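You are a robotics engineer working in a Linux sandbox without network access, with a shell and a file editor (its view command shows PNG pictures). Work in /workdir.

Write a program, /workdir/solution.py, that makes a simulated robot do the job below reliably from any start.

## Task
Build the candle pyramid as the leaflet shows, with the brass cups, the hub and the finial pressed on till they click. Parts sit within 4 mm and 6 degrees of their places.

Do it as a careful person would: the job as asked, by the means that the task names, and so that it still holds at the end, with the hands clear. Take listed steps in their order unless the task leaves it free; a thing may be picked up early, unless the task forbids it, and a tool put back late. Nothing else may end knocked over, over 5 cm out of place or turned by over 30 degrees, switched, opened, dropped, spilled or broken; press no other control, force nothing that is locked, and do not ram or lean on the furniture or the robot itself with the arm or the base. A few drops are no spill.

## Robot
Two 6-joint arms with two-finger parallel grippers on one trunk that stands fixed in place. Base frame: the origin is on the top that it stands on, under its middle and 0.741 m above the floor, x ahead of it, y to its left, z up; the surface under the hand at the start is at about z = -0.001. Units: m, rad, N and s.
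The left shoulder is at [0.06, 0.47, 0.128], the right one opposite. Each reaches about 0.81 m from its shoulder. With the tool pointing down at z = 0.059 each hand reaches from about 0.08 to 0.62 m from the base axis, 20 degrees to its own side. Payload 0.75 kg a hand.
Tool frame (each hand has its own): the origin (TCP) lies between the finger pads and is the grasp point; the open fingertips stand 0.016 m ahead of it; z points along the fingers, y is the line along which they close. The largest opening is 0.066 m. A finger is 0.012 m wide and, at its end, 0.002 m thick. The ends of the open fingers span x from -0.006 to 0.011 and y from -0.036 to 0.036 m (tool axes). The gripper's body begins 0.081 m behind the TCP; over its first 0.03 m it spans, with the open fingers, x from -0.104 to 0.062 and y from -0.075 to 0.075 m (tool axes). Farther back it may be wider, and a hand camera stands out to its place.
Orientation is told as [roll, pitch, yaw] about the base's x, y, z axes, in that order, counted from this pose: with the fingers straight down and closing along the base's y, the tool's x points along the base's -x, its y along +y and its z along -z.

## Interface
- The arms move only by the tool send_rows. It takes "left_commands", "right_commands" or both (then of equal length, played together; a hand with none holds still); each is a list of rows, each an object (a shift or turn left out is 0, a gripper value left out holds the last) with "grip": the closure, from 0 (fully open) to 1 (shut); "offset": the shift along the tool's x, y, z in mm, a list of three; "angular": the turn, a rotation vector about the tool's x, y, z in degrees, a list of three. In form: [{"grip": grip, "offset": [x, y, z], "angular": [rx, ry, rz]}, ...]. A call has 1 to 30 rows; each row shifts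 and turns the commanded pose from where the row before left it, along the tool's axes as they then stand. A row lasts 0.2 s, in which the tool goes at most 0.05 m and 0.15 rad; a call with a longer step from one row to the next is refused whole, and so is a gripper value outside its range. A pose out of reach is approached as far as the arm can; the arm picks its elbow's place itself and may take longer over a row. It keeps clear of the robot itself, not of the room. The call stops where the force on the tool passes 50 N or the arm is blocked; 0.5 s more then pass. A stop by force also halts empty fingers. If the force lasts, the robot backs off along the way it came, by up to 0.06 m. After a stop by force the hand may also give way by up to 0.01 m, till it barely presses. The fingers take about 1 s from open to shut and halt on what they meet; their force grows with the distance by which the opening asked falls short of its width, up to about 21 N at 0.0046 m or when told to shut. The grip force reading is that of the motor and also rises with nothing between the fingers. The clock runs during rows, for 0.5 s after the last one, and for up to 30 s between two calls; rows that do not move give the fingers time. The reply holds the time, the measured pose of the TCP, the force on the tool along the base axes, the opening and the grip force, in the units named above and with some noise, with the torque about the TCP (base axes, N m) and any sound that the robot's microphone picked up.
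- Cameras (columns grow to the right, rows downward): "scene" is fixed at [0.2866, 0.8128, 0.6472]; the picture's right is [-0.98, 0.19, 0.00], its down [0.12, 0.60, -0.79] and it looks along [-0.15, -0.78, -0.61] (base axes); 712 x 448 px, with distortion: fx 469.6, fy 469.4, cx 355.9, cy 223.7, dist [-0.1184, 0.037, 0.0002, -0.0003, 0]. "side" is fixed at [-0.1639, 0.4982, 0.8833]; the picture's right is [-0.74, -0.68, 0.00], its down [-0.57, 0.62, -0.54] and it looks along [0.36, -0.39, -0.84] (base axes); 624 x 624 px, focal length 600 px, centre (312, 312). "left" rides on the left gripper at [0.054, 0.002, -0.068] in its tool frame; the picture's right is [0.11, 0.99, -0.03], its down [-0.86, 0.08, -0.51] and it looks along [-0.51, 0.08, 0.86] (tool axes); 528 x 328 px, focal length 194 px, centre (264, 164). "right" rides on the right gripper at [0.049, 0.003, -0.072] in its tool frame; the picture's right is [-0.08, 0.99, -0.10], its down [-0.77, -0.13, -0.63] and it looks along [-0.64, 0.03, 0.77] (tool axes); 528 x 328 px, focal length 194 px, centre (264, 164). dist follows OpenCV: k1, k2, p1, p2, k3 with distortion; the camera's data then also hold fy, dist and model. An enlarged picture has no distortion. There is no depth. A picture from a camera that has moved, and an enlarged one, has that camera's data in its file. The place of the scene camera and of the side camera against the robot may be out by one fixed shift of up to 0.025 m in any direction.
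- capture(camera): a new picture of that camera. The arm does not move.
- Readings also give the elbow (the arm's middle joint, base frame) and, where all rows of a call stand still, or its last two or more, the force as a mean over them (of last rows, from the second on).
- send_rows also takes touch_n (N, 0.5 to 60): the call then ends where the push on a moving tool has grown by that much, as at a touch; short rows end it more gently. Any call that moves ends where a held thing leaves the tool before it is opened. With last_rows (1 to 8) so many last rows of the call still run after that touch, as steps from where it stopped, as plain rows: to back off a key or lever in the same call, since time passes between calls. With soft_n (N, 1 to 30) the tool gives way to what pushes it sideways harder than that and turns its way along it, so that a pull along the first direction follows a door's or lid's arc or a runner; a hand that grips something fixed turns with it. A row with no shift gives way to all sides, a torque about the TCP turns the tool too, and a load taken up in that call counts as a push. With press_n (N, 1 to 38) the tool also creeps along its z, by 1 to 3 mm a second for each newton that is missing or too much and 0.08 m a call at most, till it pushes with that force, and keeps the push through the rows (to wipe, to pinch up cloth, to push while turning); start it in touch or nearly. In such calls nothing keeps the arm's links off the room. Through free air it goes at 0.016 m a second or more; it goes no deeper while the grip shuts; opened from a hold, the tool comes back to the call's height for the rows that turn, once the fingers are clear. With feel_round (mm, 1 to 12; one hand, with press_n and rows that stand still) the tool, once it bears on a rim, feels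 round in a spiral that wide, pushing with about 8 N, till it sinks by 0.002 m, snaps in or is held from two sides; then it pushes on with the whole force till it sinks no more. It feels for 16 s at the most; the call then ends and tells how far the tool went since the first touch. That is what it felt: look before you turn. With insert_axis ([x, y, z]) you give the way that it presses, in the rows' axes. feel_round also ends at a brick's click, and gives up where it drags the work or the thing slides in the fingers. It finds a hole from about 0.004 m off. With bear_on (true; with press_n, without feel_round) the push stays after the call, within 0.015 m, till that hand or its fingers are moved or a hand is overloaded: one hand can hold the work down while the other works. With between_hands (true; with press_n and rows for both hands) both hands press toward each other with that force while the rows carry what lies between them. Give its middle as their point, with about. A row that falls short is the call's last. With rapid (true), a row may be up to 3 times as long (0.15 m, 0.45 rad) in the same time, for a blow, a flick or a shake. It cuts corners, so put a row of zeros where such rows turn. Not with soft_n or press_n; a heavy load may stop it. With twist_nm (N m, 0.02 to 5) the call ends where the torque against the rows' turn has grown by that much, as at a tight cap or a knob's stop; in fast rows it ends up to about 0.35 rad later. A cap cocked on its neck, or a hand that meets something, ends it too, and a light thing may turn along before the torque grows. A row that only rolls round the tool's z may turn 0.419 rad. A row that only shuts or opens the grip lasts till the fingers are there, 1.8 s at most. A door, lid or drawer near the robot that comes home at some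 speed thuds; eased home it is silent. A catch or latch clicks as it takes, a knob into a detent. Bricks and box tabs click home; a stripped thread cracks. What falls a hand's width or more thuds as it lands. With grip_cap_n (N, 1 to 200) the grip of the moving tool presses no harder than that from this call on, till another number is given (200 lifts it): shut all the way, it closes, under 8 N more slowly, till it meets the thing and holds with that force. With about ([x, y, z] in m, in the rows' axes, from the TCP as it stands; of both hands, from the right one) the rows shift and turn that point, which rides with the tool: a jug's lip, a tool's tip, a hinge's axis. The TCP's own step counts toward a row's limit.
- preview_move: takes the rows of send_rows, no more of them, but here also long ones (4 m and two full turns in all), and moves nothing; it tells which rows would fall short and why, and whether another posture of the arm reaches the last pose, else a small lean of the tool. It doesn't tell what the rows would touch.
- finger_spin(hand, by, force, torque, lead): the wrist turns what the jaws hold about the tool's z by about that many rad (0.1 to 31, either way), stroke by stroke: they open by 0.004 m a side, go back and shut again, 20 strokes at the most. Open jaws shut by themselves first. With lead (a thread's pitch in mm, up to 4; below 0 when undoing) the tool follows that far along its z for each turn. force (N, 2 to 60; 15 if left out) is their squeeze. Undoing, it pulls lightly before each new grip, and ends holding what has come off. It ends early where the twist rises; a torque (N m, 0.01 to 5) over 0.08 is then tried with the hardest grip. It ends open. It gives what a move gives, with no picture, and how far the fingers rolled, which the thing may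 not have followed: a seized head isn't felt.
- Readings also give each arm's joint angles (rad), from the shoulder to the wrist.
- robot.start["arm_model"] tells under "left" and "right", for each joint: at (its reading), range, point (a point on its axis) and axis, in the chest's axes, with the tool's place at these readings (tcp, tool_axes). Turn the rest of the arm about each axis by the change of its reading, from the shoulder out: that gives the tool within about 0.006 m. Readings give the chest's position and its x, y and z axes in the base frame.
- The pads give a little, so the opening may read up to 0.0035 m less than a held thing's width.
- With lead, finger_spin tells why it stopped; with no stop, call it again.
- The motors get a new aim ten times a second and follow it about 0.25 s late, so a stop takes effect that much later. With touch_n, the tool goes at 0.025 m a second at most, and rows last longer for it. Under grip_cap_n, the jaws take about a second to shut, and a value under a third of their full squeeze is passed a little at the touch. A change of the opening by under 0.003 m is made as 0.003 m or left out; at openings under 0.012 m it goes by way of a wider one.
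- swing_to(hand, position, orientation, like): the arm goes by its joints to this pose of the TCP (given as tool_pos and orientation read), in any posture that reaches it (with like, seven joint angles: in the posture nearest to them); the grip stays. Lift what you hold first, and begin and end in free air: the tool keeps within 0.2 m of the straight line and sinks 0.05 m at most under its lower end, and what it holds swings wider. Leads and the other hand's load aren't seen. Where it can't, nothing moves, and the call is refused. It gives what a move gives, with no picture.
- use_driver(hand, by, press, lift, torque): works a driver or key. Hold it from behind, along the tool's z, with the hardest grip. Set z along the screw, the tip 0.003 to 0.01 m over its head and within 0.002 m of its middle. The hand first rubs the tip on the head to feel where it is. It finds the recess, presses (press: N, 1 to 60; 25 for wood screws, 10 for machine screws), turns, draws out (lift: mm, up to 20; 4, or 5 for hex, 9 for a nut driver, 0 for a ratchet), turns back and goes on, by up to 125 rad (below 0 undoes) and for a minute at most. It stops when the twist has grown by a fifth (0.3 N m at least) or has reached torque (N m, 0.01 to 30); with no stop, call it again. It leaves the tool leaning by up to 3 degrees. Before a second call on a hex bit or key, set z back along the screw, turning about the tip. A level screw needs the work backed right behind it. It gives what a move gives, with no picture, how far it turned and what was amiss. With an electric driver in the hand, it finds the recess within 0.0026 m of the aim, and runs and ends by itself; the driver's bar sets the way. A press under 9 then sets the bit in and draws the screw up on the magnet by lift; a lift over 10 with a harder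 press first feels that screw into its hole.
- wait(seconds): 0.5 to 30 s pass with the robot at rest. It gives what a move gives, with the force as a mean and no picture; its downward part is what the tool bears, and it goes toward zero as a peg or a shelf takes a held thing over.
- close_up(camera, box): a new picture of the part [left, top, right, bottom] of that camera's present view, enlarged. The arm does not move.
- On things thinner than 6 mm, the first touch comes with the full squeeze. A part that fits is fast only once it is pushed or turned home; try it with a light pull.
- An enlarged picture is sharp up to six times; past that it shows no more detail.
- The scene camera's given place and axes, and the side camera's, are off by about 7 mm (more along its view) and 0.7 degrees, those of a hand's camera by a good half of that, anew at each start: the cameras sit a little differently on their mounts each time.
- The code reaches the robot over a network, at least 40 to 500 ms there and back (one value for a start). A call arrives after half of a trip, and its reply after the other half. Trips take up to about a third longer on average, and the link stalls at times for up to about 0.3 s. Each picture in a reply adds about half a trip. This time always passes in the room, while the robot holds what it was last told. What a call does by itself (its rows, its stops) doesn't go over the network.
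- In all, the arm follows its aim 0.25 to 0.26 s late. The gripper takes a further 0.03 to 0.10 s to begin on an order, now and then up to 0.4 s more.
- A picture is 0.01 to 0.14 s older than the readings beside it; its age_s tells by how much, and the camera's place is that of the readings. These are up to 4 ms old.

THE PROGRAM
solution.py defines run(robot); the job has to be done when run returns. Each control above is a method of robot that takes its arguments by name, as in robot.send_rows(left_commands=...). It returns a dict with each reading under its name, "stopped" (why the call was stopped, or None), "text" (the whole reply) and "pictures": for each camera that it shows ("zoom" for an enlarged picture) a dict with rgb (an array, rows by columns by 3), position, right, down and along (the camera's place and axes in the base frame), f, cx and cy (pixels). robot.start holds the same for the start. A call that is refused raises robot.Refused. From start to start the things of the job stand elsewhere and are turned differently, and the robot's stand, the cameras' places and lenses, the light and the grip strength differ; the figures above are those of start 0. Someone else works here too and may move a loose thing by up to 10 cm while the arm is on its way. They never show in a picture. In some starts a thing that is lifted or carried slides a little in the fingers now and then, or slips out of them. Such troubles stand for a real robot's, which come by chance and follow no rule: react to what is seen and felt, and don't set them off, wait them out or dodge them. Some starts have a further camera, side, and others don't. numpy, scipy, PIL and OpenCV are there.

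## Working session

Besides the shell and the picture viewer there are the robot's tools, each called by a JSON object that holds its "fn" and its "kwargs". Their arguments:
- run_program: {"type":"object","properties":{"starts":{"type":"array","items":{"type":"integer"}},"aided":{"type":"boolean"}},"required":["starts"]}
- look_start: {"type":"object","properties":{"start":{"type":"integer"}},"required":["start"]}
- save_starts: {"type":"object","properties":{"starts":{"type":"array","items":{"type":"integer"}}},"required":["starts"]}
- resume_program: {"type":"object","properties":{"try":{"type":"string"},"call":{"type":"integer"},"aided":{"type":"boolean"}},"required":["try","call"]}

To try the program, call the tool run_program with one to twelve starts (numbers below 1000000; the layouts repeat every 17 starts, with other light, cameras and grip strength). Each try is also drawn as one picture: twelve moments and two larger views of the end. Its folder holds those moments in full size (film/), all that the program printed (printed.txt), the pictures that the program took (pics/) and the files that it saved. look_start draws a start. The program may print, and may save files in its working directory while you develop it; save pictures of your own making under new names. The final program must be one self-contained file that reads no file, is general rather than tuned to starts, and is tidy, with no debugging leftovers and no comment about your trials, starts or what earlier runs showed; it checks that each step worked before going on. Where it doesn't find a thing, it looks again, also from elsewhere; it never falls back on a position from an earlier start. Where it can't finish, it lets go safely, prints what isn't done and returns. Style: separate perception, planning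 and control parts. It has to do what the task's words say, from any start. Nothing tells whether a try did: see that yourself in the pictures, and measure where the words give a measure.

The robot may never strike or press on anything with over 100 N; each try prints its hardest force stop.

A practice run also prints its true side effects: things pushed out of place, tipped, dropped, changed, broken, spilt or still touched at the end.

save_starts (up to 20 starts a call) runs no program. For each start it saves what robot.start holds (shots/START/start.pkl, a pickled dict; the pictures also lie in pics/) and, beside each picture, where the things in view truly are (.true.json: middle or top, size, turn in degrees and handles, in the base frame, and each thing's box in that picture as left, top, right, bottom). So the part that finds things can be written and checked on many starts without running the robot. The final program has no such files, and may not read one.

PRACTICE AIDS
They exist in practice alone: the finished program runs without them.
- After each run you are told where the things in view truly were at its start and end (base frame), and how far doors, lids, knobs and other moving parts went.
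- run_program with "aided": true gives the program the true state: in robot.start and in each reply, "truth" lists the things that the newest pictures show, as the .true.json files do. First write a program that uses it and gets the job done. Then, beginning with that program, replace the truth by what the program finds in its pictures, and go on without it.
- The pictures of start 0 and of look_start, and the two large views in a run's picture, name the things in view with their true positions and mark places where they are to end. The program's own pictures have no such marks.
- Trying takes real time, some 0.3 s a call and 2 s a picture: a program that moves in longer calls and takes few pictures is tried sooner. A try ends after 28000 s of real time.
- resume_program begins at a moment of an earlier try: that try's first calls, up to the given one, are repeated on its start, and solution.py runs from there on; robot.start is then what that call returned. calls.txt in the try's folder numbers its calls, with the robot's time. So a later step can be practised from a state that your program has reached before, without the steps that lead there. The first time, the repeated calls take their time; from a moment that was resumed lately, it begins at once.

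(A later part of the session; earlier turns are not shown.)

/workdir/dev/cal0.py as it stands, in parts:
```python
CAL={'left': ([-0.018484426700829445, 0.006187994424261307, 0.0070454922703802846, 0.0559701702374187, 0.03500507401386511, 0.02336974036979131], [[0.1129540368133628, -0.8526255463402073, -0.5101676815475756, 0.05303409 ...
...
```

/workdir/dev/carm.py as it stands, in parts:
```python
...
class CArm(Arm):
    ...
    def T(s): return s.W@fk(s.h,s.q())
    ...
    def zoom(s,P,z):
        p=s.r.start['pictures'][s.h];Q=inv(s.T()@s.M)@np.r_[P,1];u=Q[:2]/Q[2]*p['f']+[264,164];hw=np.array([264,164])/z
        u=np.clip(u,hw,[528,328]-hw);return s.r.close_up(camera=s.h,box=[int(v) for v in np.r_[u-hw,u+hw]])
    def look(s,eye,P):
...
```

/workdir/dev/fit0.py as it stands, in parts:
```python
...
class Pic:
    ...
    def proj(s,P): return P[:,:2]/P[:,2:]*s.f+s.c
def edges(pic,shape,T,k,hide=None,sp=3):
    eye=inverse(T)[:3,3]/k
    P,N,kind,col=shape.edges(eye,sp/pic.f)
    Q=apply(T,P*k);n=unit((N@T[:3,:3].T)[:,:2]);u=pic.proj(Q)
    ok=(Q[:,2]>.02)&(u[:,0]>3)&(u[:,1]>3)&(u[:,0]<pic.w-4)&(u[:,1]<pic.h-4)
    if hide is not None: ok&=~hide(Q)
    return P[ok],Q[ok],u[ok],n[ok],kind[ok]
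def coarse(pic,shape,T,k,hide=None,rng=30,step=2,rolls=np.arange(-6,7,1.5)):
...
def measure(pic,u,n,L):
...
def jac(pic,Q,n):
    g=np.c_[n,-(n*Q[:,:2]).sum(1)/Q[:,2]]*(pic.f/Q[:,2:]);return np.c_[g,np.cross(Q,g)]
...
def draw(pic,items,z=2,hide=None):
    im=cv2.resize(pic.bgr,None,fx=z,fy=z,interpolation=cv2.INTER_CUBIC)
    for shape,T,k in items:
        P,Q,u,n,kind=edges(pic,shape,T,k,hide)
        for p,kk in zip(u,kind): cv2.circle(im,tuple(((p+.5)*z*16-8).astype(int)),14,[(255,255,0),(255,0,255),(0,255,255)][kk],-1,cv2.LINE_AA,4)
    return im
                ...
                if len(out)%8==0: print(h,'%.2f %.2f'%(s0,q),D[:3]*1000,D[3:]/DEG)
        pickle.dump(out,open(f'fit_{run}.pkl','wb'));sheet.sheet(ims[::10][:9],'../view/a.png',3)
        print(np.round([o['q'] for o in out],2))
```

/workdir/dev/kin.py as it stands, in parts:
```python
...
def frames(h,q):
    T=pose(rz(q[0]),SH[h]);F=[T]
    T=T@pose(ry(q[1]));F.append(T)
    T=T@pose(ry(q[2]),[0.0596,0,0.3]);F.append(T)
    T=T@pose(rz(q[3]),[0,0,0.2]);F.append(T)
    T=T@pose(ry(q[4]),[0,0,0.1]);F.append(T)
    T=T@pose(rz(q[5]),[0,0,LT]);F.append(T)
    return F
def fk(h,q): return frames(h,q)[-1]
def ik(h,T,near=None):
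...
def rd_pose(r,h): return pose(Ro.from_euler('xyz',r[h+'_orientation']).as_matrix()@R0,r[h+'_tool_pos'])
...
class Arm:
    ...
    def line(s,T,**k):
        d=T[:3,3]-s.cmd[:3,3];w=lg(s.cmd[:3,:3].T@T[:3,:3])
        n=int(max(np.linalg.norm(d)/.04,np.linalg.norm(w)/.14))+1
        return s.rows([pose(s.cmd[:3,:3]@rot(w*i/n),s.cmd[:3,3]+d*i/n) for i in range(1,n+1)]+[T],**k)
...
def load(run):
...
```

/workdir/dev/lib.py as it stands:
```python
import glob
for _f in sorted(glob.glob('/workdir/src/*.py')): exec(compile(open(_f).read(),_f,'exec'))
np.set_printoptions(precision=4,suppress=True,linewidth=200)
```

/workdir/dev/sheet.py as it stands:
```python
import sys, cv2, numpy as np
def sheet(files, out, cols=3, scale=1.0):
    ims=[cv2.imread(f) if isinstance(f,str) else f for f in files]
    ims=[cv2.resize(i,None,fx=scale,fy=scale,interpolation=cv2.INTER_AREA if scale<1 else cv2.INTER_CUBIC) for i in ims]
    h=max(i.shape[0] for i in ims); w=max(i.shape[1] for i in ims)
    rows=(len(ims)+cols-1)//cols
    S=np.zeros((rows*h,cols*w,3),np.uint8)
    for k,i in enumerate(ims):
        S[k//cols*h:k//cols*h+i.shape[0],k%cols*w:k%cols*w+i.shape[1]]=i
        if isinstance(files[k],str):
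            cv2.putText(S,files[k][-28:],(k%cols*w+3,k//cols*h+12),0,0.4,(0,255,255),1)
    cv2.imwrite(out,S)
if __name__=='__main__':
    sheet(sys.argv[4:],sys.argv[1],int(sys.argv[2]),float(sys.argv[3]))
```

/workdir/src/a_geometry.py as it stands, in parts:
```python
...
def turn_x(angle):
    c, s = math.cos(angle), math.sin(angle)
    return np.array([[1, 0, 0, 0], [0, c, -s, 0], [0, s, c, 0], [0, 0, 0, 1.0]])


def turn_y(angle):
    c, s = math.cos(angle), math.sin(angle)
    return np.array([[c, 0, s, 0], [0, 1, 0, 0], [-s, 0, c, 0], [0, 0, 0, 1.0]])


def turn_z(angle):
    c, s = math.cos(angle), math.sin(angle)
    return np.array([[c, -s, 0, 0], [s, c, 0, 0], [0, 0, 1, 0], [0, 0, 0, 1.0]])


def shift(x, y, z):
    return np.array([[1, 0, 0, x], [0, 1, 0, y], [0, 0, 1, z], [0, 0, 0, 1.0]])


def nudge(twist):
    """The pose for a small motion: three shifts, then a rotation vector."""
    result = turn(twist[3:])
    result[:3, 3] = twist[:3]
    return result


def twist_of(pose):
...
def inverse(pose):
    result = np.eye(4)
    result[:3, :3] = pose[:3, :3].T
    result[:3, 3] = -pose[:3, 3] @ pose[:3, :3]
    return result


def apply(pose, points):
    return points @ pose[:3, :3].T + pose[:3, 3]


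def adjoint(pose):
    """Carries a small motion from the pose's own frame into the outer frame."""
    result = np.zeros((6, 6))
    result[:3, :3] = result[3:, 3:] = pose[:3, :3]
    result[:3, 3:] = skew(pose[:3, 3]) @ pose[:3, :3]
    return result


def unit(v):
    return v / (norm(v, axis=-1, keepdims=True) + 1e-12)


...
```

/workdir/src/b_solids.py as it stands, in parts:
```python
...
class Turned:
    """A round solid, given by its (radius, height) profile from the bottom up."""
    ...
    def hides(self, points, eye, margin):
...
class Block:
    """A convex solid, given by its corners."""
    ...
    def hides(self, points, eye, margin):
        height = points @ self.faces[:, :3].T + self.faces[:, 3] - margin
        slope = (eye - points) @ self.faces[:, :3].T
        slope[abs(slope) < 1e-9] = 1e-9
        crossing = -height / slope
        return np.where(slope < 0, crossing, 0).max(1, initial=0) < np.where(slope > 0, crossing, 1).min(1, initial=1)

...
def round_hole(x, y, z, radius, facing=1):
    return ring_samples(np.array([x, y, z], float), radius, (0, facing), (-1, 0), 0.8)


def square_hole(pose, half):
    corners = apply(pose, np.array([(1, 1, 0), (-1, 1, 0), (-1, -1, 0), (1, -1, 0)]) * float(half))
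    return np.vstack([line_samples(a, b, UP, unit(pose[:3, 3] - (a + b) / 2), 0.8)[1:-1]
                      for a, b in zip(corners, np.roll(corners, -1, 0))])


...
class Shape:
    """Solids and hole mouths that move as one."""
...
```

```bash
cd /workdir/dev && python3 -c "
import kin,numpy as np
L=kin.load('../runs/011_start0')
last=None
for i,(n,k,r) in enumerate(L):
    if 'left_tool_pos' in r: last=(n,k,r)
    if r.get('stopped'): print(i,r['text'][:700].split('left_tool_pos')[0], [l for l in r['text'].split('\n') if 'stop' in l])
    if n=='note' and 'cmd' in k and (326<i<356 or 470<i<486 or 356<i<375):
        h=k['h'];T=kin.rd_pose(last[2],h);r=last[2]
        print(i,last[0],len(last[1].get(h+'_commands',[])),T[:3,3],((kin.ik(h,k['cmd'])-kin.ik(h,T))*1000).round(),r['left_contact_force'],r['left_finger_gap'],[(a,b) for a,b in r.items() if 'mean' in a])
" | cut -c1-600; cd ..;P=runs/011_start0/pics; python3 dev/sheet.py view/c.png 4 1 $P/{070,072,077,080,109,111,113,116,118,155,157,159,161,164,198,205,207,307,321,325}_zoom.png
```

```text
124 t: 191.0
 ["stopped in row 7 (right hand): the force on the tool changed by as much as was asked; the commanded pose now lies on the row's line, as far along as the tool got"]
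262 t: 374.3
 ["stopped in row 6 (right hand): the force on the tool changed by as much as was asked; the commanded pose now lies on the row's line, as far along as the tool got"]
327 send_rows 15 [0.3806 0.3604 0.1831] [ 1. -2. -2.  0. -3. -1.] [0.9, 0.0, 0.1] 0.0048 []
329 send_rows 1 [0.3808 0.3604 0.1827] [ 6. -5.  1.  0. -6. -8.] [1.5, -0.2, 2.0] 0.0048 []
331 send_rows 1 [0.381  0.3603 0.1807] [ 6. -3. -4.  2.  1. -6.] [0.9, -0.7, 1.0] 0.0048 []
333 send_rows 1 [0.38   0.3609 0.1815] [  7. -21. -14.  -2.  -3.  -5.] [1.3, -0.8, -1.1] 0.0048 []
334 t: 458.1
 ["stopped in row 5 (left hand): the force on the tool changed by as much as was asked; the commanded pose now lies on the row's line, as far along as the tool got"]
335 send_rows 7 [0.3814 0.3609 0.1747] [0. 0. 0. 0. 0. 0.] [1.3, 0.0, 4.5] 0.0048 []
337 send_rows 2 [0.3798 0.3616 0.1747] [ -0.  -0.   1.  -0. -10.   0.] [-0.3, -0.2, 0.5] 0.0269 [('left_mean force', [-0.02, 0.1, 0.26]), ('right_mean force', [1.05, 0.36, 1.09])]
339 send_rows 9 [0.3802 0.3614 0.2678] [  1.  -3.  -2.   2. -13.   1.] [-4.2, 0.2, -2.4] 0.0269 []
341 send_rows 2 [0.3804 0.3617 0.2681] [  1.  -3.  -1.  -0. -14.   1.] [-1.5, 0.1, -1.4] 0.0 [('left_mean force', [-1.9, 0.64, -1.54]), ('right_mean force', [1.04, 0.11, 1.28])]
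343 send_rows 24 [0.1608 0.0554 0.2791] [ -2. -10.   7.  -2. -18.  -3.] [0.1, 3.4, -1.9] 0.0 []
345 send_rows 13 [0.1609 0.0502 0.0406] [ 2. 10.  0. -3. -9.  3.] [0.7, -0.8, 1.9] 0.0 []
347 send_rows 1 [0.1616 0.0519 0.0361] [  4.   3.   2.  -2. -17.   1.] [-0.8, 1.0, 1.6] 0.0 []
349 send_rows 1 [0.162  0.0508 0.0359] [ -1.   2.   2.  -1. -11.  -2.] [0.0, 0.0, 0.3] 0.0 []
351 send_rows 1 [0.162  0.0508 0.0359] [ -0.   2.   2.  -3. -11.   2.] [-0.1, -0.3, 0.2] 0.0 []
353 send_rows 1 [0.1624 0.0518 0.0358] [ -0.   2.   2.  -7. -16.   6.] [0.2, 1.4, 0.9] 0.0 []
355 send_rows 1 [0.1624 0.0518 0.0359] [ -1.   2.   2.  -7. -16.   5.] [-0.2, 0.4, 1.4] 0.0 []
358 send_rows 3 [0.162  0.0504 0.0353] [  0.  -4.  -1.  -1. -19.   0.] [-0.5, 2.0, -1.0] 0.0 []
360 send_rows 3 [0.1626 0.0493 0.0334] [ -0.   1.  -0.  -1. -17.  -0.] [-0.2, 1.9, -0.2] 0.0 []
362 send_rows 3 [0.1637 0.048  0.0298] [ -1.  -1.   1.  -3. -10.   1.] [-0.3, -0.2, 0.5] 0.0 []
364 send_rows 3 [0.1628 0.0486 0.0269] [ -0.  -1.   1.  -1. -17.   3.] [0.5, 1.9, -0.8] 0.0 []
366 send_rows 3 [0.1637 0.0476 0.0248] [ -1.  -1.   4.  -4. -16.   2.] [-1.1, -1.7, 0.2] 0.0 []
368 send_rows 3 [0.1629 0.0481 0.0211] [  0.  -1.   1.  -2. -14.   4.] [-1.3, 1.4, 6.7] 0.0 []
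370 send_rows 3 [0.1629 0.0481 0.0211] [  0.   8.   3.  -2. -24.   4.] [-0.8, 5.2, 11.7] 0.0 []
372 send_rows 3 [0.1629 0.0481 0.021 ] [ -0.  15.   6.  -2. -34.   1.] [-2.7, 7.6, 14.4] 0.0 []
374 send_rows 3 [0.1628 0.048  0.021 ] [ -0.  26.   8.  -1. -45.   1.] [-4.7, 14.0, 24.0] 0.0 []
471 send_rows 13 [0.2513 0.5589 0.2698] [ -4.   7. -11.   6. -12.  -3.] [-1.7, -0.4, -1.6] 0.0 []
473 send_rows 11 [0.2355 0.4079 0.2701] [-11.  -1.  12.   2. -11.  -8.] [2.1, -0.2, 1.7] 0.0466 []
475 swing_to 0 [0.2355 0.4077 0.2665] [-11.  -1.  -0.   3.  -3.  -6.] [0.8, 0.1, 1.7] 0.0466 []
477 send_rows 18 [0.2382 0.4062 0.0915] [-4.  1.  0. -1. -4. -2.] [1.3, 0.9, 1.4] 0.0466 []
479 send_rows 1 [0.2377 0.4066 0.0816] [ -6.   0.   2.  -1. -10.  -2.] [0.7, 0.5, 2.0] 0.0466 []
481 send_rows 1 [0.2386 0.4066 0.0825] [ -6. -12.  -1.  -0.  -2.   2.] [2.5, -1.1, -0.4] 0.0466 []
483 send_rows 9 [0.2569 0.4021 0.0573] [-4. 40. 34. -1. 14. -7.] [-5.9, 0.7, 28.0] 0.0466 []
485 send_rows 1 [0.2572 0.402  0.057 ] [ -6.  40.  32.  -1.  23. -10.] [-5.9, 0.9, 29.7] 0.0466 []
```

View /workdir/view/c.png

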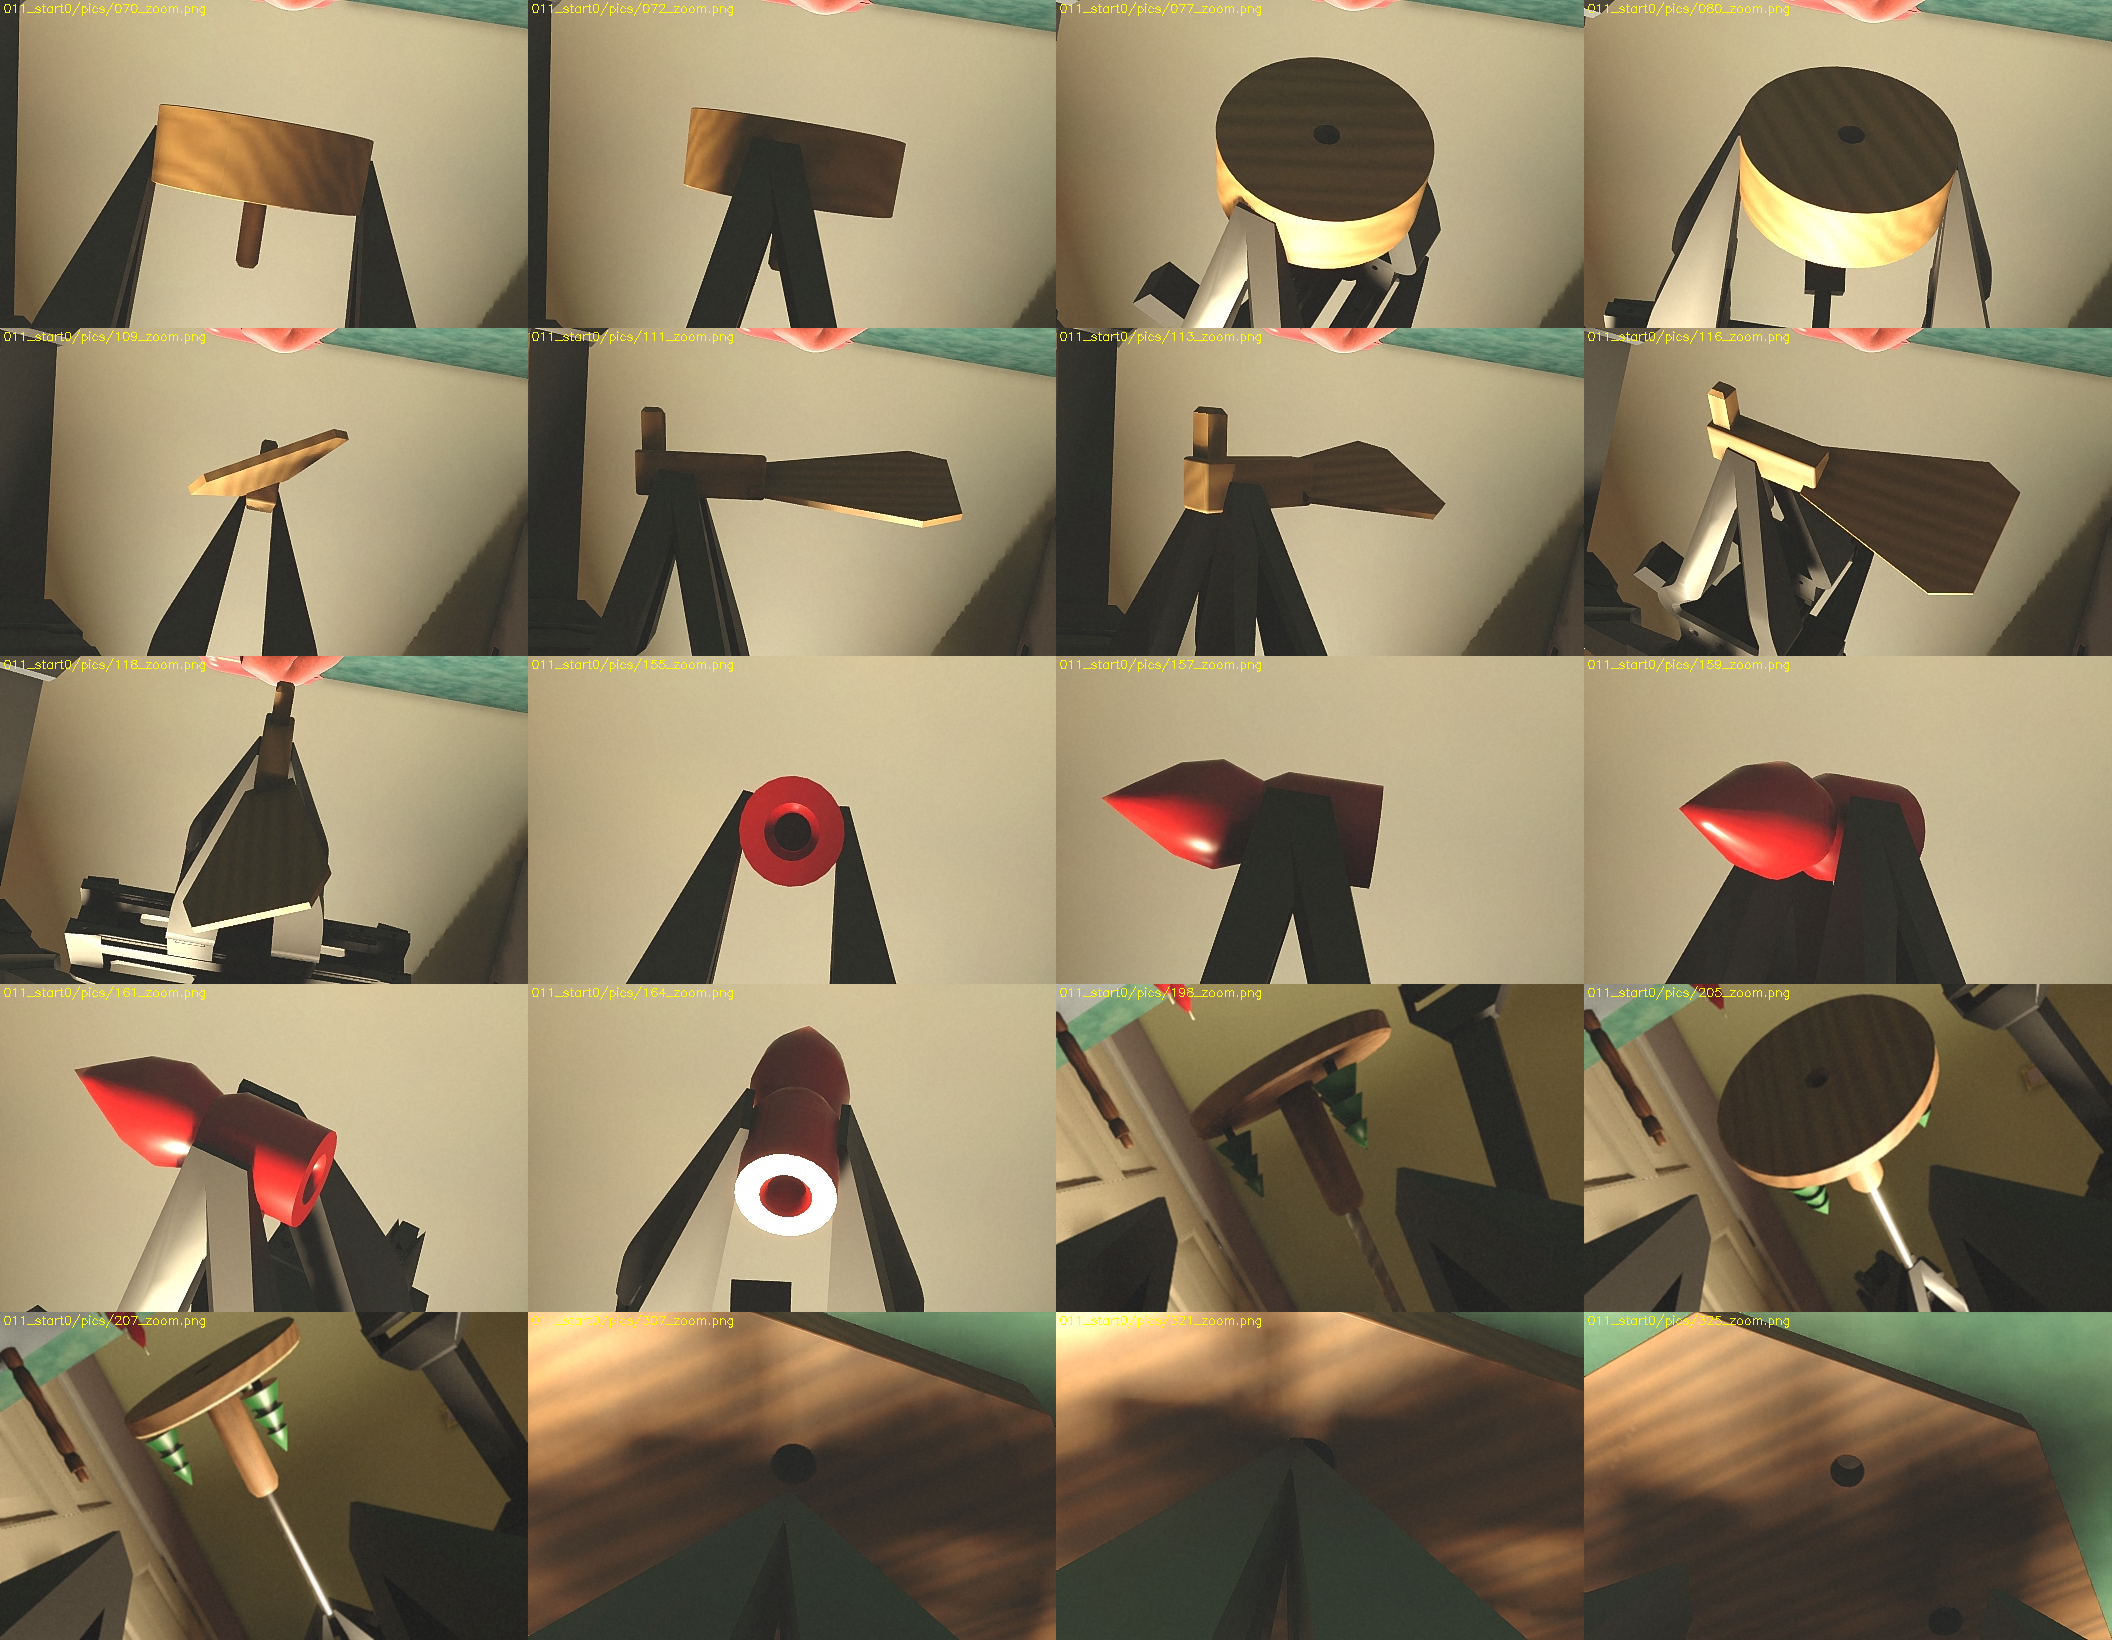

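```bash
cd /workdir/dev && python3 -c "
import kin,numpy as np
L=kin.load('../runs/011_start0')
last=None;E=[];Tq=[]
for i,(n,k,r) in enumerate(L):
    if 'left_tool_pos' in r: last=r
    if n=='note' and 'cmd' in k and i>344:
        h='left';T=kin.rd_pose(last,h);q=kin.ik(h,T);F=kin.frames(h,q)
        ax=[F[0][:3,2],F[1][:3,1],F[2][:3,1],F[3][:3,2],F[4][:3,1],F[5][:3,2]]
        f=np.array(last['left_contact_force']);m=np.array(last['left_torque'])
        Tq.append([ax[j]@(np.cross(T[:3,3]-F[j][:3,3],f)+m) for j in range(6)]);E.append(kin.ik(h,k['cmd'])-q)
        if np.linalg.norm(f)>10: print(i,f,(E[-1]*1000).round(),np.round(Tq[-1],2))
E=np.diff(E,axis=0);Tq=np.diff(Tq,axis=0)
for j in range(6): print(j,(E[:,j]@Tq[:,j])/(Tq[:,j]@Tq[:,j])*1000,(E[:,j]@E[:,j])/(E[:,j]@Tq[:,j])*1000,np.corrcoef(E[:,j],Tq[:,j])[0,1])
" | cut -c1-600; cd ..;P=runs/011_start0/pics; python3 dev/sheet.py view/c.png 4 1 $P/{005,007,011,015,020,023,025,030,035,038,046,050}_zoom.png
```

```text
370 [-0.8  5.2 11.7] [  0.   8.   3.  -2. -24.   4.] [ 0.16 -4.38 -1.08 -0.03  1.02  0.03]
372 [-2.7  7.6 14.4] [ -0.  15.   6.  -2. -34.   1.] [-0.36 -5.1  -0.62 -0.26  1.71 -0.02]
374 [-4.7 14.  24. ] [ -0.  26.   8.  -1. -45.   1.] [-0.73 -8.59 -0.78 -0.33  2.89  0.16]
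403 [-2.3 10.6 14.8] [ -4.  22.   1.  -7. -26.   6.] [ 0.18 -4.94 -0.23  0.06  0.3   0.05]
405 [-3.4 17.1 23.8] [ -4.  34.  -4.  -3. -24.   3.] [ 0.47 -7.9  -0.33  0.05  0.47  0.02]
436 [ 0.4  6.2 12.5] [ -1.  13.  -0.  -7. -24.  13.] [ 0.74 -4.45 -0.85 -0.13  1.6  -0.03]
438 [-1.6 10.3 16.6] [ -4.  21.  -1.  -4. -31.  10.] [ 0.43 -5.86 -0.39 -0.23  2.47  0.01]
440 [-3.9 14.6 23.1] [ -5.  32.  -1.  -2. -40.  12.] [-0.05 -8.12 -0.25 -0.43  3.62  0.04]
467 [-3.1  0.1 15.2] [ -3.  22.   5.   3. -35.  -5.] [ 0.34 -2.79 -1.97  0.21  0.55 -0.03]
469 [-10.3  -2.8  33.4] [ -5.  33.   8.   6. -47.  -7.] [ 0.52 -5.57 -2.38  0.25  2.17 -0.1 ]
483 [-5.9  0.7 28. ] [-4. 40. 34. -1. 14. -7.] [-0.24 -8.24 -8.24  0.07 -2.36  0.19]
485 [-5.9  0.9 29.7] [ -6.  40.  32.  -1.  23. -10.] [-0.19 -8.78 -8.87  0.12 -2.6   0.19]
487 [-6.4  0.1 29.2] [ -6.  39.  32.  -1.  23. -10.] [-0.37 -8.66 -8.64 -0.02 -2.53  0.17]
489 [-6.4  0.8 29.3] [ -6.  40.  31.  -1.  23. -10.] [-0.24 -8.64 -8.57  0.07 -2.47  0.18]
491 [-7.7  1.6 28.5] [ -5.  40.  31.  -0.  23. -10.] [-0.21 -8.37 -7.81  0.17 -2.17  0.22]
493 [-7.4  2.4 28.6] [ 3. 39. 31. -8. 23.  3.] [-0.   -8.54 -8.    0.31 -2.34  0.18]
495 [-8.6  1.8 29.7] [ 2. 38. 32. -4. 22. -3.] [-0.15 -8.83 -8.05  0.07 -2.28  0.14]
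532 [-1.5  3.5 12.6] [  0.   5.  -5.  -1. -13.  -0.] [ 0.26 -5.47 -2.15  0.    0.79  0.03]
534 [-2.5  4.5 15.2] [ -0.  11.   3.   0. -16.  -1.] [ 0.14 -6.63 -2.46 -0.11  1.   -0.01]
0 -1.175397773238813 -67.51270368671636 -0.13196924081343386
1 -4.319364934463245 -5.945694344316231 -0.8526673674647942
2 -5.539289626366451 -7.571256287847531 -0.8553680457516218
3 -2.31206707645308 -1804.2557295175352 -0.03579721379971356
4 -7.121172412963645 -19.270934272483675 -0.6079236421378049
5 -18.45477732302201 -1638.7150062604737 -0.10612905304697952
```

View /workdir/view/c.png

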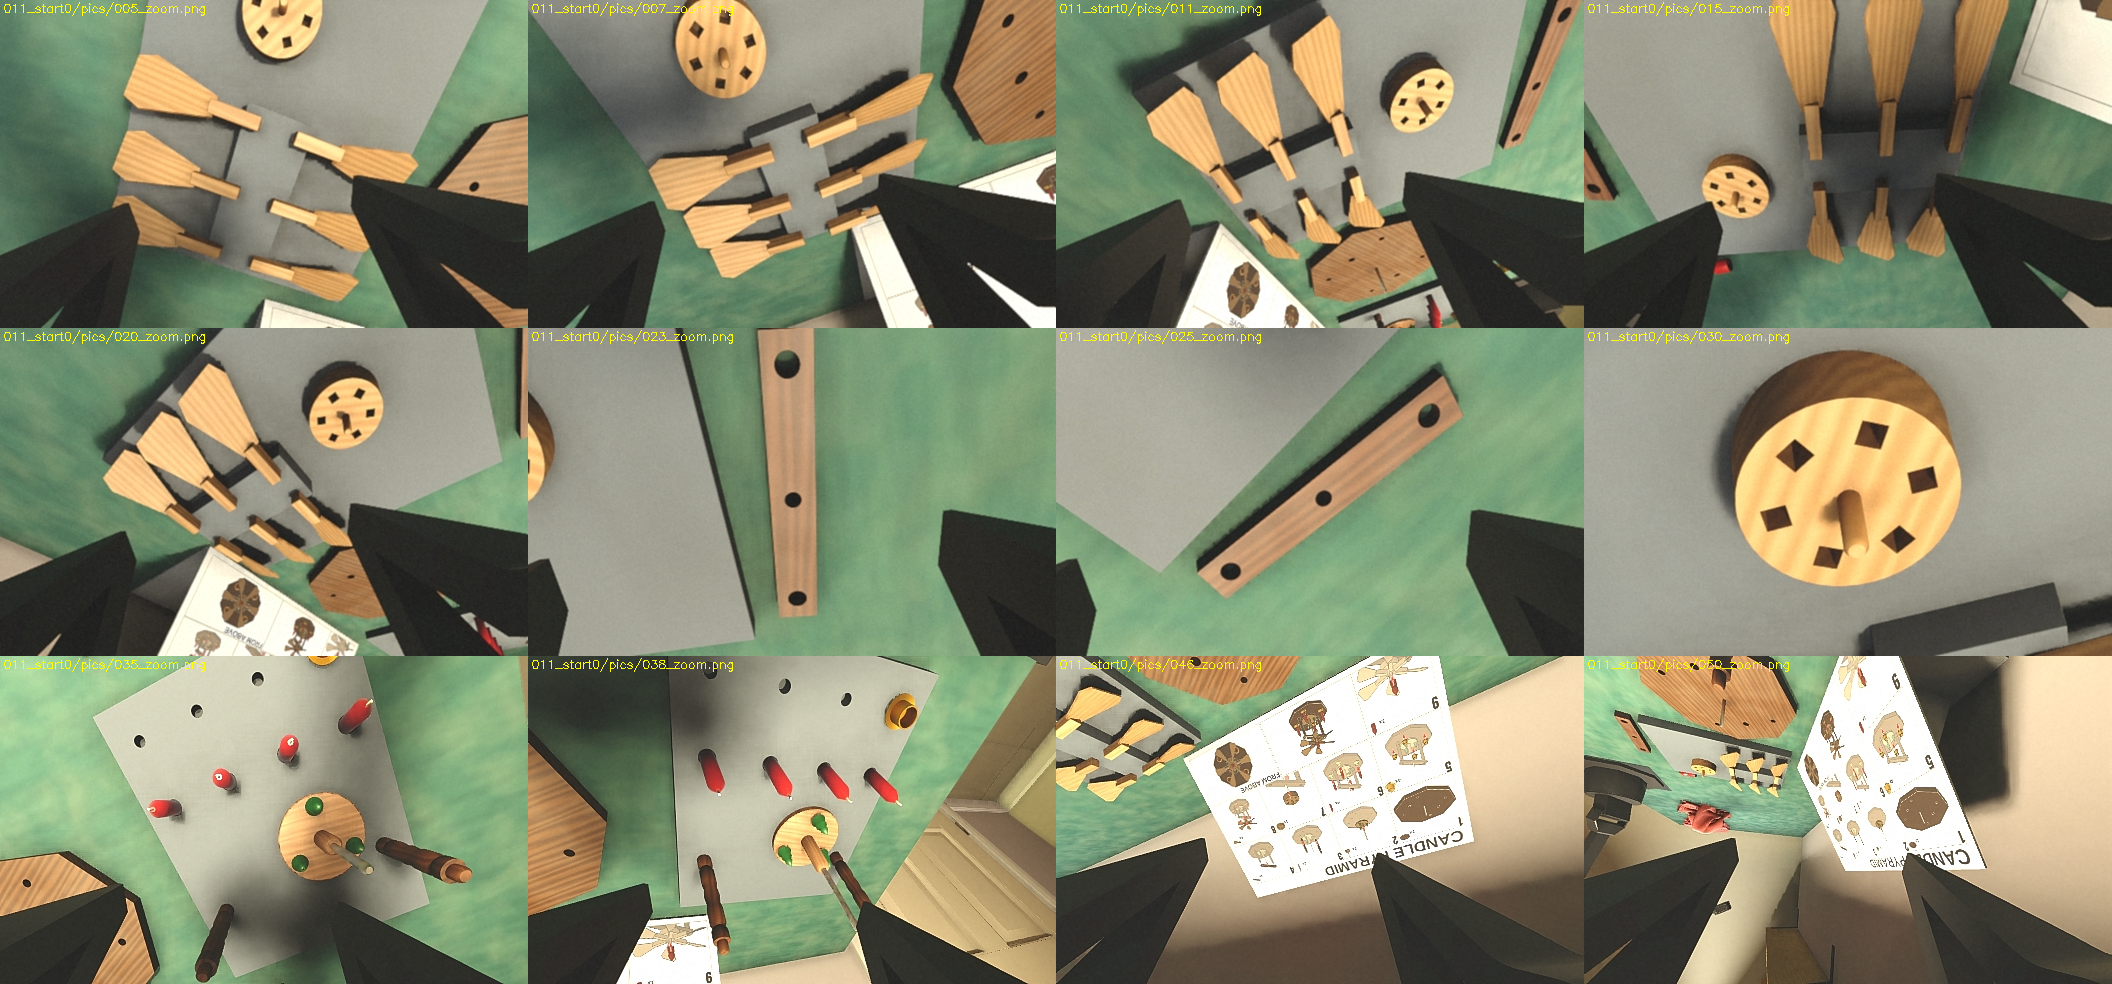

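```bash
cd /workdir
cd dev && cat > pfit.py <<'E'
from fit0 import *
from cal0 import CAL
import sheet
from scipy.optimize import least_squares
from scipy.spatial import cKDTree
K0=.2029/210
def tool(r,h): return np.array(CAL[h][2])@kin.fk(h,kin.ik(h,kin.rd_pose(r,h))+CAL[h][0])
def shots(run):
    L=kin.load('../runs/'+run);S={}
    for n,kw,r in L:
        if 'left_tool_pos' in r: last=r
        if n in('close_up','capture'):
            p=list(r['pictures'].values())[0];h=kw['camera']
            S[int(p['file'].split('/')[-1].split('_')[0])]=(p,h,last)
    return S
def getpic(S,i):
    p,h,r=S[i];pic=Pic(p);pic.r=r;pic.hand=h
    if h in CAL: pic.C=tool(r,h)@np.array(CAL[h][1])
    return pic
def fingers(gap): return Shape([Block([(x,sg*(y+gap/2),z) for z,xs,ys in((16,(-4,9),(0,2)),(-50,(-26,26),(5,24))) for x in xs for y in ys],0) for sg in(1,-1)])
def hider(pic):
    Fs=[(fingers(pic.r[h+'_finger_gap']*1000),inverse(tool(pic.r,h))@pic.C) for h in CAL]
    return lambda Q:np.any([F.hides(apply(X,Q)*1000,X[:3,3]*1000,.5) for F,X in Fs],0)
def pfit(build,P0,pics,Ws,sig={},jit=(1e-3,.01),com=(.01,.1),rng=40,rounds=(6,4,2.5,2),z=1.3,cols=3,out='../view/a.png',k=K0,rolls=np.arange(-6,7,3.)):
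    names=list(P0);p=np.array([P0[n] for n in names],float);p0=p.copy();s=np.array([sig.get(n,1.) for n in names])
    sh=build(**P0);H=[hider(pic) for pic in pics];Ts=[]
    for pic,W,h in zip(pics,Ws,H):
        T=inverse(pic.C)@W
        if rng: T,_=coarse(pic,sh,T,k,h,rng,2,rolls)
        Ts.append(T)
    N=len(pics);c=np.zeros(6)
    for L in rounds:
      for rep in range(2):
        sh=build(**dict(zip(names,p)));alt=[build(**dict(zip(names,p+.1*e))) for e in np.eye(len(p))]
        rows=[];ds=[];ws=[]
        for i,(pic,T,h) in enumerate(zip(pics,Ts,H)):
            P,Q,u,n,kind=edges(pic,sh,T,k,h,2);d,w=measure(pic,u,n,L);J=np.zeros((len(u),6*N+6+len(p)));J[:,6*i:6*i+6]=jac(pic,Q,n)@adjoint(T)
            for j,a in enumerate(alt):
                P2,Q2,u2,n2,_=edges(pic,a,T,k,None,.3);dd,m=cKDTree(np.c_[P2,3*n2]).query(np.c_[P,3*n]);J[:,6*N+6+j]=np.where(dd<1.3,((u2[m]-u)*unit(n+n2[m])).sum(1)/.1,0)
            rows.append(J);ds.append(d);ws.append(w)
        J=np.vstack(rows);d=np.concatenate(ds);w=np.concatenate(ws)/4;x=np.zeros(J.shape[1])
        A=np.zeros((6*N+6+len(p),J.shape[1]));b=np.zeros(len(A));js=np.repeat(jit,3)
        for i,(pic,T,W) in enumerate(zip(pics,Ts,Ws)):
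            A[6*i:6*i+6,6*i:6*i+6]=np.diag(1/js);A[6*i:6*i+6,6*N:6*N+6]=-np.diag(1/js);b[6*i:6*i+6]=-twist_of(inverse(W)@pic.C@T)/js
        A[6*N:6*N+6,6*N:6*N+6]=np.diag(1/np.repeat(com,3));A[6*N+6:,6*N+6:]=np.diag(1/s);b[6*N+6:]=(p0-p)/s
        for it in range(6):
            W_=w/(1+((d-J@x)/(L/3))**2)**2;x=np.linalg.solve(J.T@(W_[:,None]*J)+A.T@A,J.T@(W_*d)+A.T@b)
        Ts=[T@nudge(x[6*i:6*i+6]) for i,T in enumerate(Ts)];p=p+x[6*N+6:]
    print({n:round(float(v),2) for n,v in zip(names,p)},'common',x[6*N:6*N+6]*np.repeat([1000,57.3],3),'q',round(W_.mean()*4,2))
    sh=build(**dict(zip(names,p)));ims=[draw(pic,[(sh,T,k)],z,h) for pic,T,h in zip(pics,Ts,H)]
    if out: sheet.sheet(ims,out,cols)
    return ims,[pic.C@T for pic,T in zip(pics,Ts)]
E
cat > pf1.py <<'E'
from pfit import *
S=shots('011_start0')
def vane(pg=3,tip=2,ch=1.5,z0=13,z1=26,x0=-5,x1=34,w=5,b0=8,b1=22,b2=14,xa=33,xb=80,xc=92,t=1.5,zc=18,pitch=30):
    B=shift(0,0,zc)@turn_x(pitch*DEG)
    return Shape([Block([(x*r,y*r,z) for r,z in((tip,0),(pg,ch),(pg,z0)) for x in(-1,1) for y in(-1,1)],0),box((x0,x1),(-w,w),(z0,z1),0),
      Block(apply(B,np.array([(x,s*y,z) for x,y in((xa,b0),(xb,b1),(xc,b2)) for s in(-1,1) for z in(-t,t)])),0)])
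def hub(R=26.5,h=18,r=2.7,top=35,rh=18.5,a=3.2,bore=3.3):
    return Shape([Turned([(R,0),(R,h),(r,h),(r,top-1),(r-.7,top)],0)],[square_hole(turn_z(i*60*DEG)@shift(rh,0,h),a) for i in range(6)]+[round_hole(0,0,0,bore,-1)])
def fin(r0=8.5,z1=14,r2=6,z2=17.5,r3=9,z3=24,r4=7.6,z4=31,z5=45,bore=4.6):
    return Shape([Turned([(r0,0),(r0,z1),(r2,z2),(r3,z3),(r4,z4),(.1,z5)],0,step=.6)],[round_hole(0,0,0,bore,-1)])
import inspect
def D(f): return {k:v.default for k,v in inspect.signature(f).parameters.items()}
F=turn_y(np.pi)
if __name__=='__main__':
    ims=[]
    pics=[getpic(S,i) for i in(109,111,113,116,118)];ims+=pfit(vane,D(vane),pics,[tool(p.r,'right')@F@shift(-.009,0,-.034) for p in pics],rounds=(9,6,4,2.5,2),z=1)[0]
    pics=[getpic(S,i) for i in(70,72,77,80)];ims+=pfit(hub,D(hub),pics,[tool(p.r,'right')@F@shift(-.0025,0,-.021) for p in pics],z=1)[0][::2]
    pics=[getpic(S,i) for i in(155,157,159,161,164)];ims+=pfit(fin,D(fin),pics,[tool(p.r,'right')@shift(-.01,0,.011)@turn_y(np.pi/2-.1) for p in pics],rounds=(9,6,4,2.5,2),z=1)[0]
    sheet.sheet(ims,'../view/a.png',4)
E
time python3 pf1.py
```

```text
{'pg': 3.01, 'tip': 2.02, 'ch': 1.51, 'z0': 12.03, 'z1': 24.92, 'x0': -4.69, 'x1': 34.15, 'w': 4.79, 'b0': 8.63, 'b1': 20.92, 'b2': 15.83, 'xa': 32.59, 'xb': 79.83, 'xc': 91.69, 't': -0.01, 'zc': 18.06, 'pitch': 29.3} common [-4.7515 -0.061   0.8831 -1.0937  7.1646  0.2252] q 0.67
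{'R': 26.82, 'h': 17.8, 'r': 2.96, 'top': 35.66, 'rh': 18.5, 'a': 3.2, 'bore': 3.27} common [ 2.7034  0.2003 -0.2816 -0.2254 -0.0915 -0.    ] q 0.87
{'r0': 8.47, 'z1': 15.68, 'r2': 6.46, 'z2': 19.85, 'r3': 8.89, 'z3': 26.58, 'r4': 7.55, 'z4': 33.48, 'z5': 46.53, 'bore': 4.41} common [-0.7279  0.3706  0.8086 -0.3617  6.1077  0.    ] q 0.81
real	0m8.515s
user	0m10.345s
sys	0m0.220s
```

View /workdir/view/a.png

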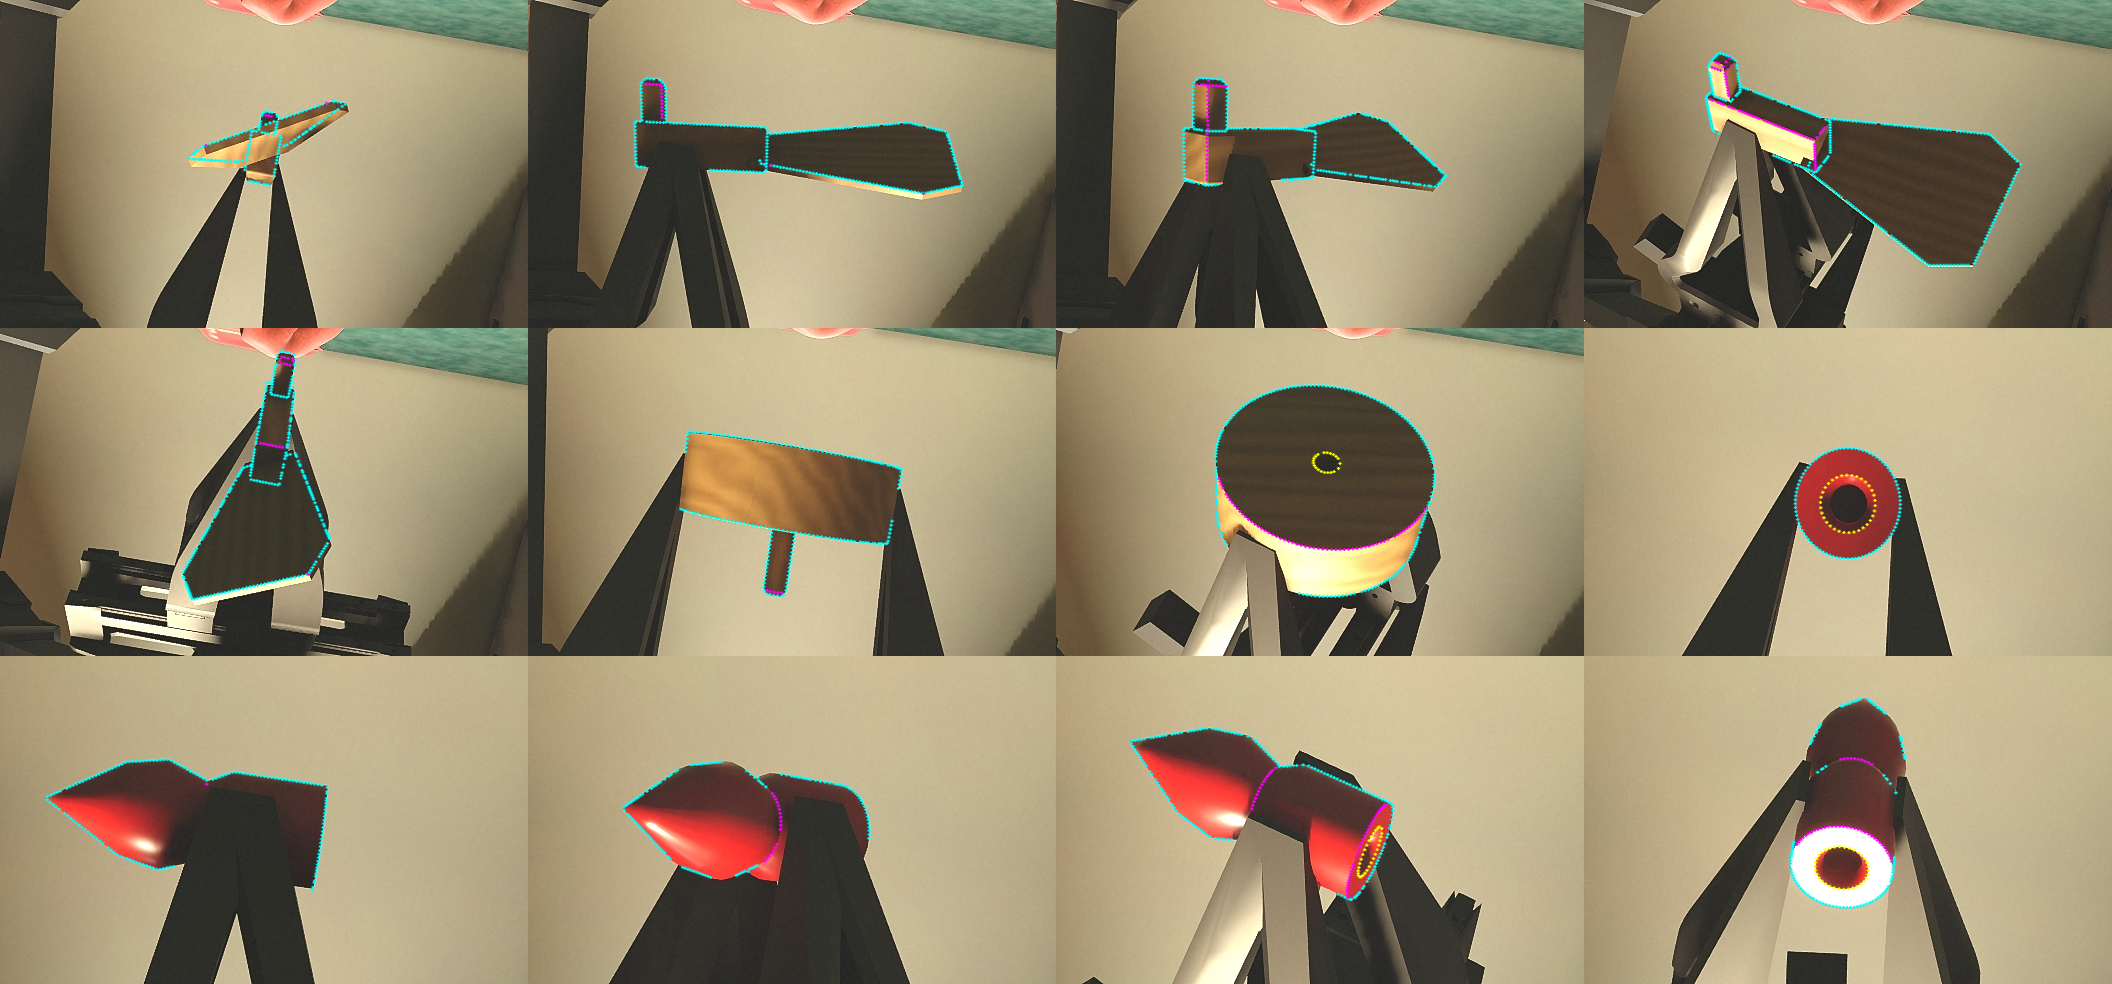

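```bash
cd /workdir/dev && cat > hand.py <<'E'
from pfit import *
S=shots('006_start0');ks=sorted(S)
c=[i for i in ks if S[i][2]['left_finger_gap']<.06 or S[i][2]['right_finger_gap']<.06 or 'zoom' in S[i][0]['file']]
for i in c:
    p=getpic(S,i)
    if p.hand in CAL:
        o='left' if p.hand=='right' else 'right';print(i,p.hand,round(p.f),(inverse(tool(p.r,o))@p.C)[:3,3],p.r[o+'_finger_gap'])
    else: print(i,p.hand,round(p.f),[(inverse(tool(p.r,o))@p.C)[:3,3] for o in CAL])
E
python3 hand.py; cat exp2.py | head -30
```

```text
231 left 427 [ 0.009   0.4115 -0.0829] 0.066
233 left 427 [-0.2797  0.2976 -0.0784] 0.066
235 left 427 [-0.4086  0.0141 -0.0788] 0.066
237 left 427 [-0.2984 -0.2788 -0.0791] 0.066
239 left 427 [-0.0128 -0.408  -0.0803] 0.066
243 left 427 [ 0.4082  0.0127 -0.0801] 0.066
245 left 427 [ 0.2968  0.2794 -0.0776] 0.066
248 left 427 [-0.4074  0.0107 -0.0786] 0.05
249 right 194 [-0.2492  0.014   0.2788] 0.066
251 left 427 [-0.4075  0.0108 -0.0786] 0.033
252 right 194 [-0.2492  0.0142  0.2788] 0.066
254 left 427 [-0.4075  0.0108 -0.0786] 0.017
255 right 194 [-0.2492  0.0142  0.2788] 0.066
257 left 427 [-0.4075  0.0113 -0.0795] 0.0
258 right 194 [-0.2492  0.014   0.2789] 0.066
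def run(robot):
    robot=Log(robot)
    A={h:Arm(robot,h) for h in('left','right')}
    rng=np.random.default_rng(1)
    for h,sg in(('right',-1),('left',1)):
        A[h].swing(pose(R0,[0.3,sg*0.47,0.28]))
    for h,T in(('left',pose(rz(-.9)@ry(-.4)@R0,[.3,.05,.14])),('right',pose(rz(.9)@ry(-.5)@R0@rz(2.5),[.33,.03,.22])),('right',pose(R0,[.2,-.2,.12]))):
        a=A[h];a.joint(pose(T[:3,:3],[T[0,3],T[1,3],.26]));a.joint(T);q0=ik(h,T)
        robot.note(dict(tag='loop',h=h,cmd=a.cmd))
        for v in [2,4,6,8,10,8,7,6,5,4,3,2,1,0,-1,-2,-4,-6,-8,-10,-8,-6,-4,-2,0,2,4,6]:
            a.rows([fk(h,q0+v*.002*np.array([1,1,-1,1.5,1,2]))])
        for amp,hold in((.02,1),(.012,2)):
          robot.note(dict(tag='dither',h=h,cmd=a.cmd))
          for i in range(5):
            q=q0+rng.uniform(-.01,.01,6);n=12
            a.rows([fk(h,q+(-1)**(j+i)*amp*(1-j/n)*np.array([1,1,-1,1,1,1])) for j in range(n+1) for _ in range(hold)])
        a.joint(pose(T[:3,:3],[T[0,3],T[1,3],.26]))
        if h=='left': a.joint(pose(R0,[0.3,0.47,0.28]))
```

```bash
cd /workdir/dev && cat > hand.py <<'E'
from pfit import *
S=shots('006_start0');ims=[]
for i,ax,off,lo,hi in((231,0,0,-130,100),(235,1,0,-95,95),(243,1,0,-95,95)):
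    p=getpic(S,i);T=inverse(p.C)@tool(p.r,'right');s=3.2
    A,Z=np.meshgrid(np.arange(lo,hi,1/s),np.arange(-250,30,1/s));P=np.zeros(A.shape+(3,));P[...,ax]=A;P[...,2]=Z
    u=p.proj(apply(T,P.reshape(-1,3)/1000)).reshape(A.shape+(2,));o=cv2.remap(p.bgr,u.astype('f4'),None,cv2.INTER_CUBIC);o=(255*(o/255.)**.6).astype('u1');g=o.copy()
    for z in range(-240,30,20): cv2.line(g,(0,int((z+250)*s)),(2000,int((z+250)*s)),(255,255,0));[cv2.putText(m,str(z),(0,int((z+250)*s)),0,.45,(0,0,255)) for m in(o,g)]
    for a in range(-120,120,20): cv2.line(g,(int((a-lo)*s),0),(int((a-lo)*s),2000),(255,255,0) if a else(255,0,255));[cv2.putText(m,str(a),(int((a-lo)*s),885),0,.45,(0,0,255)) for m in(o,g)]
    ims.append(cv2.addWeighted(o,.7,g,.3,0))
cv2.imwrite('../view/a.png',np.hstack(ims))
E
python3 hand.py
```

```text
(no output)
```

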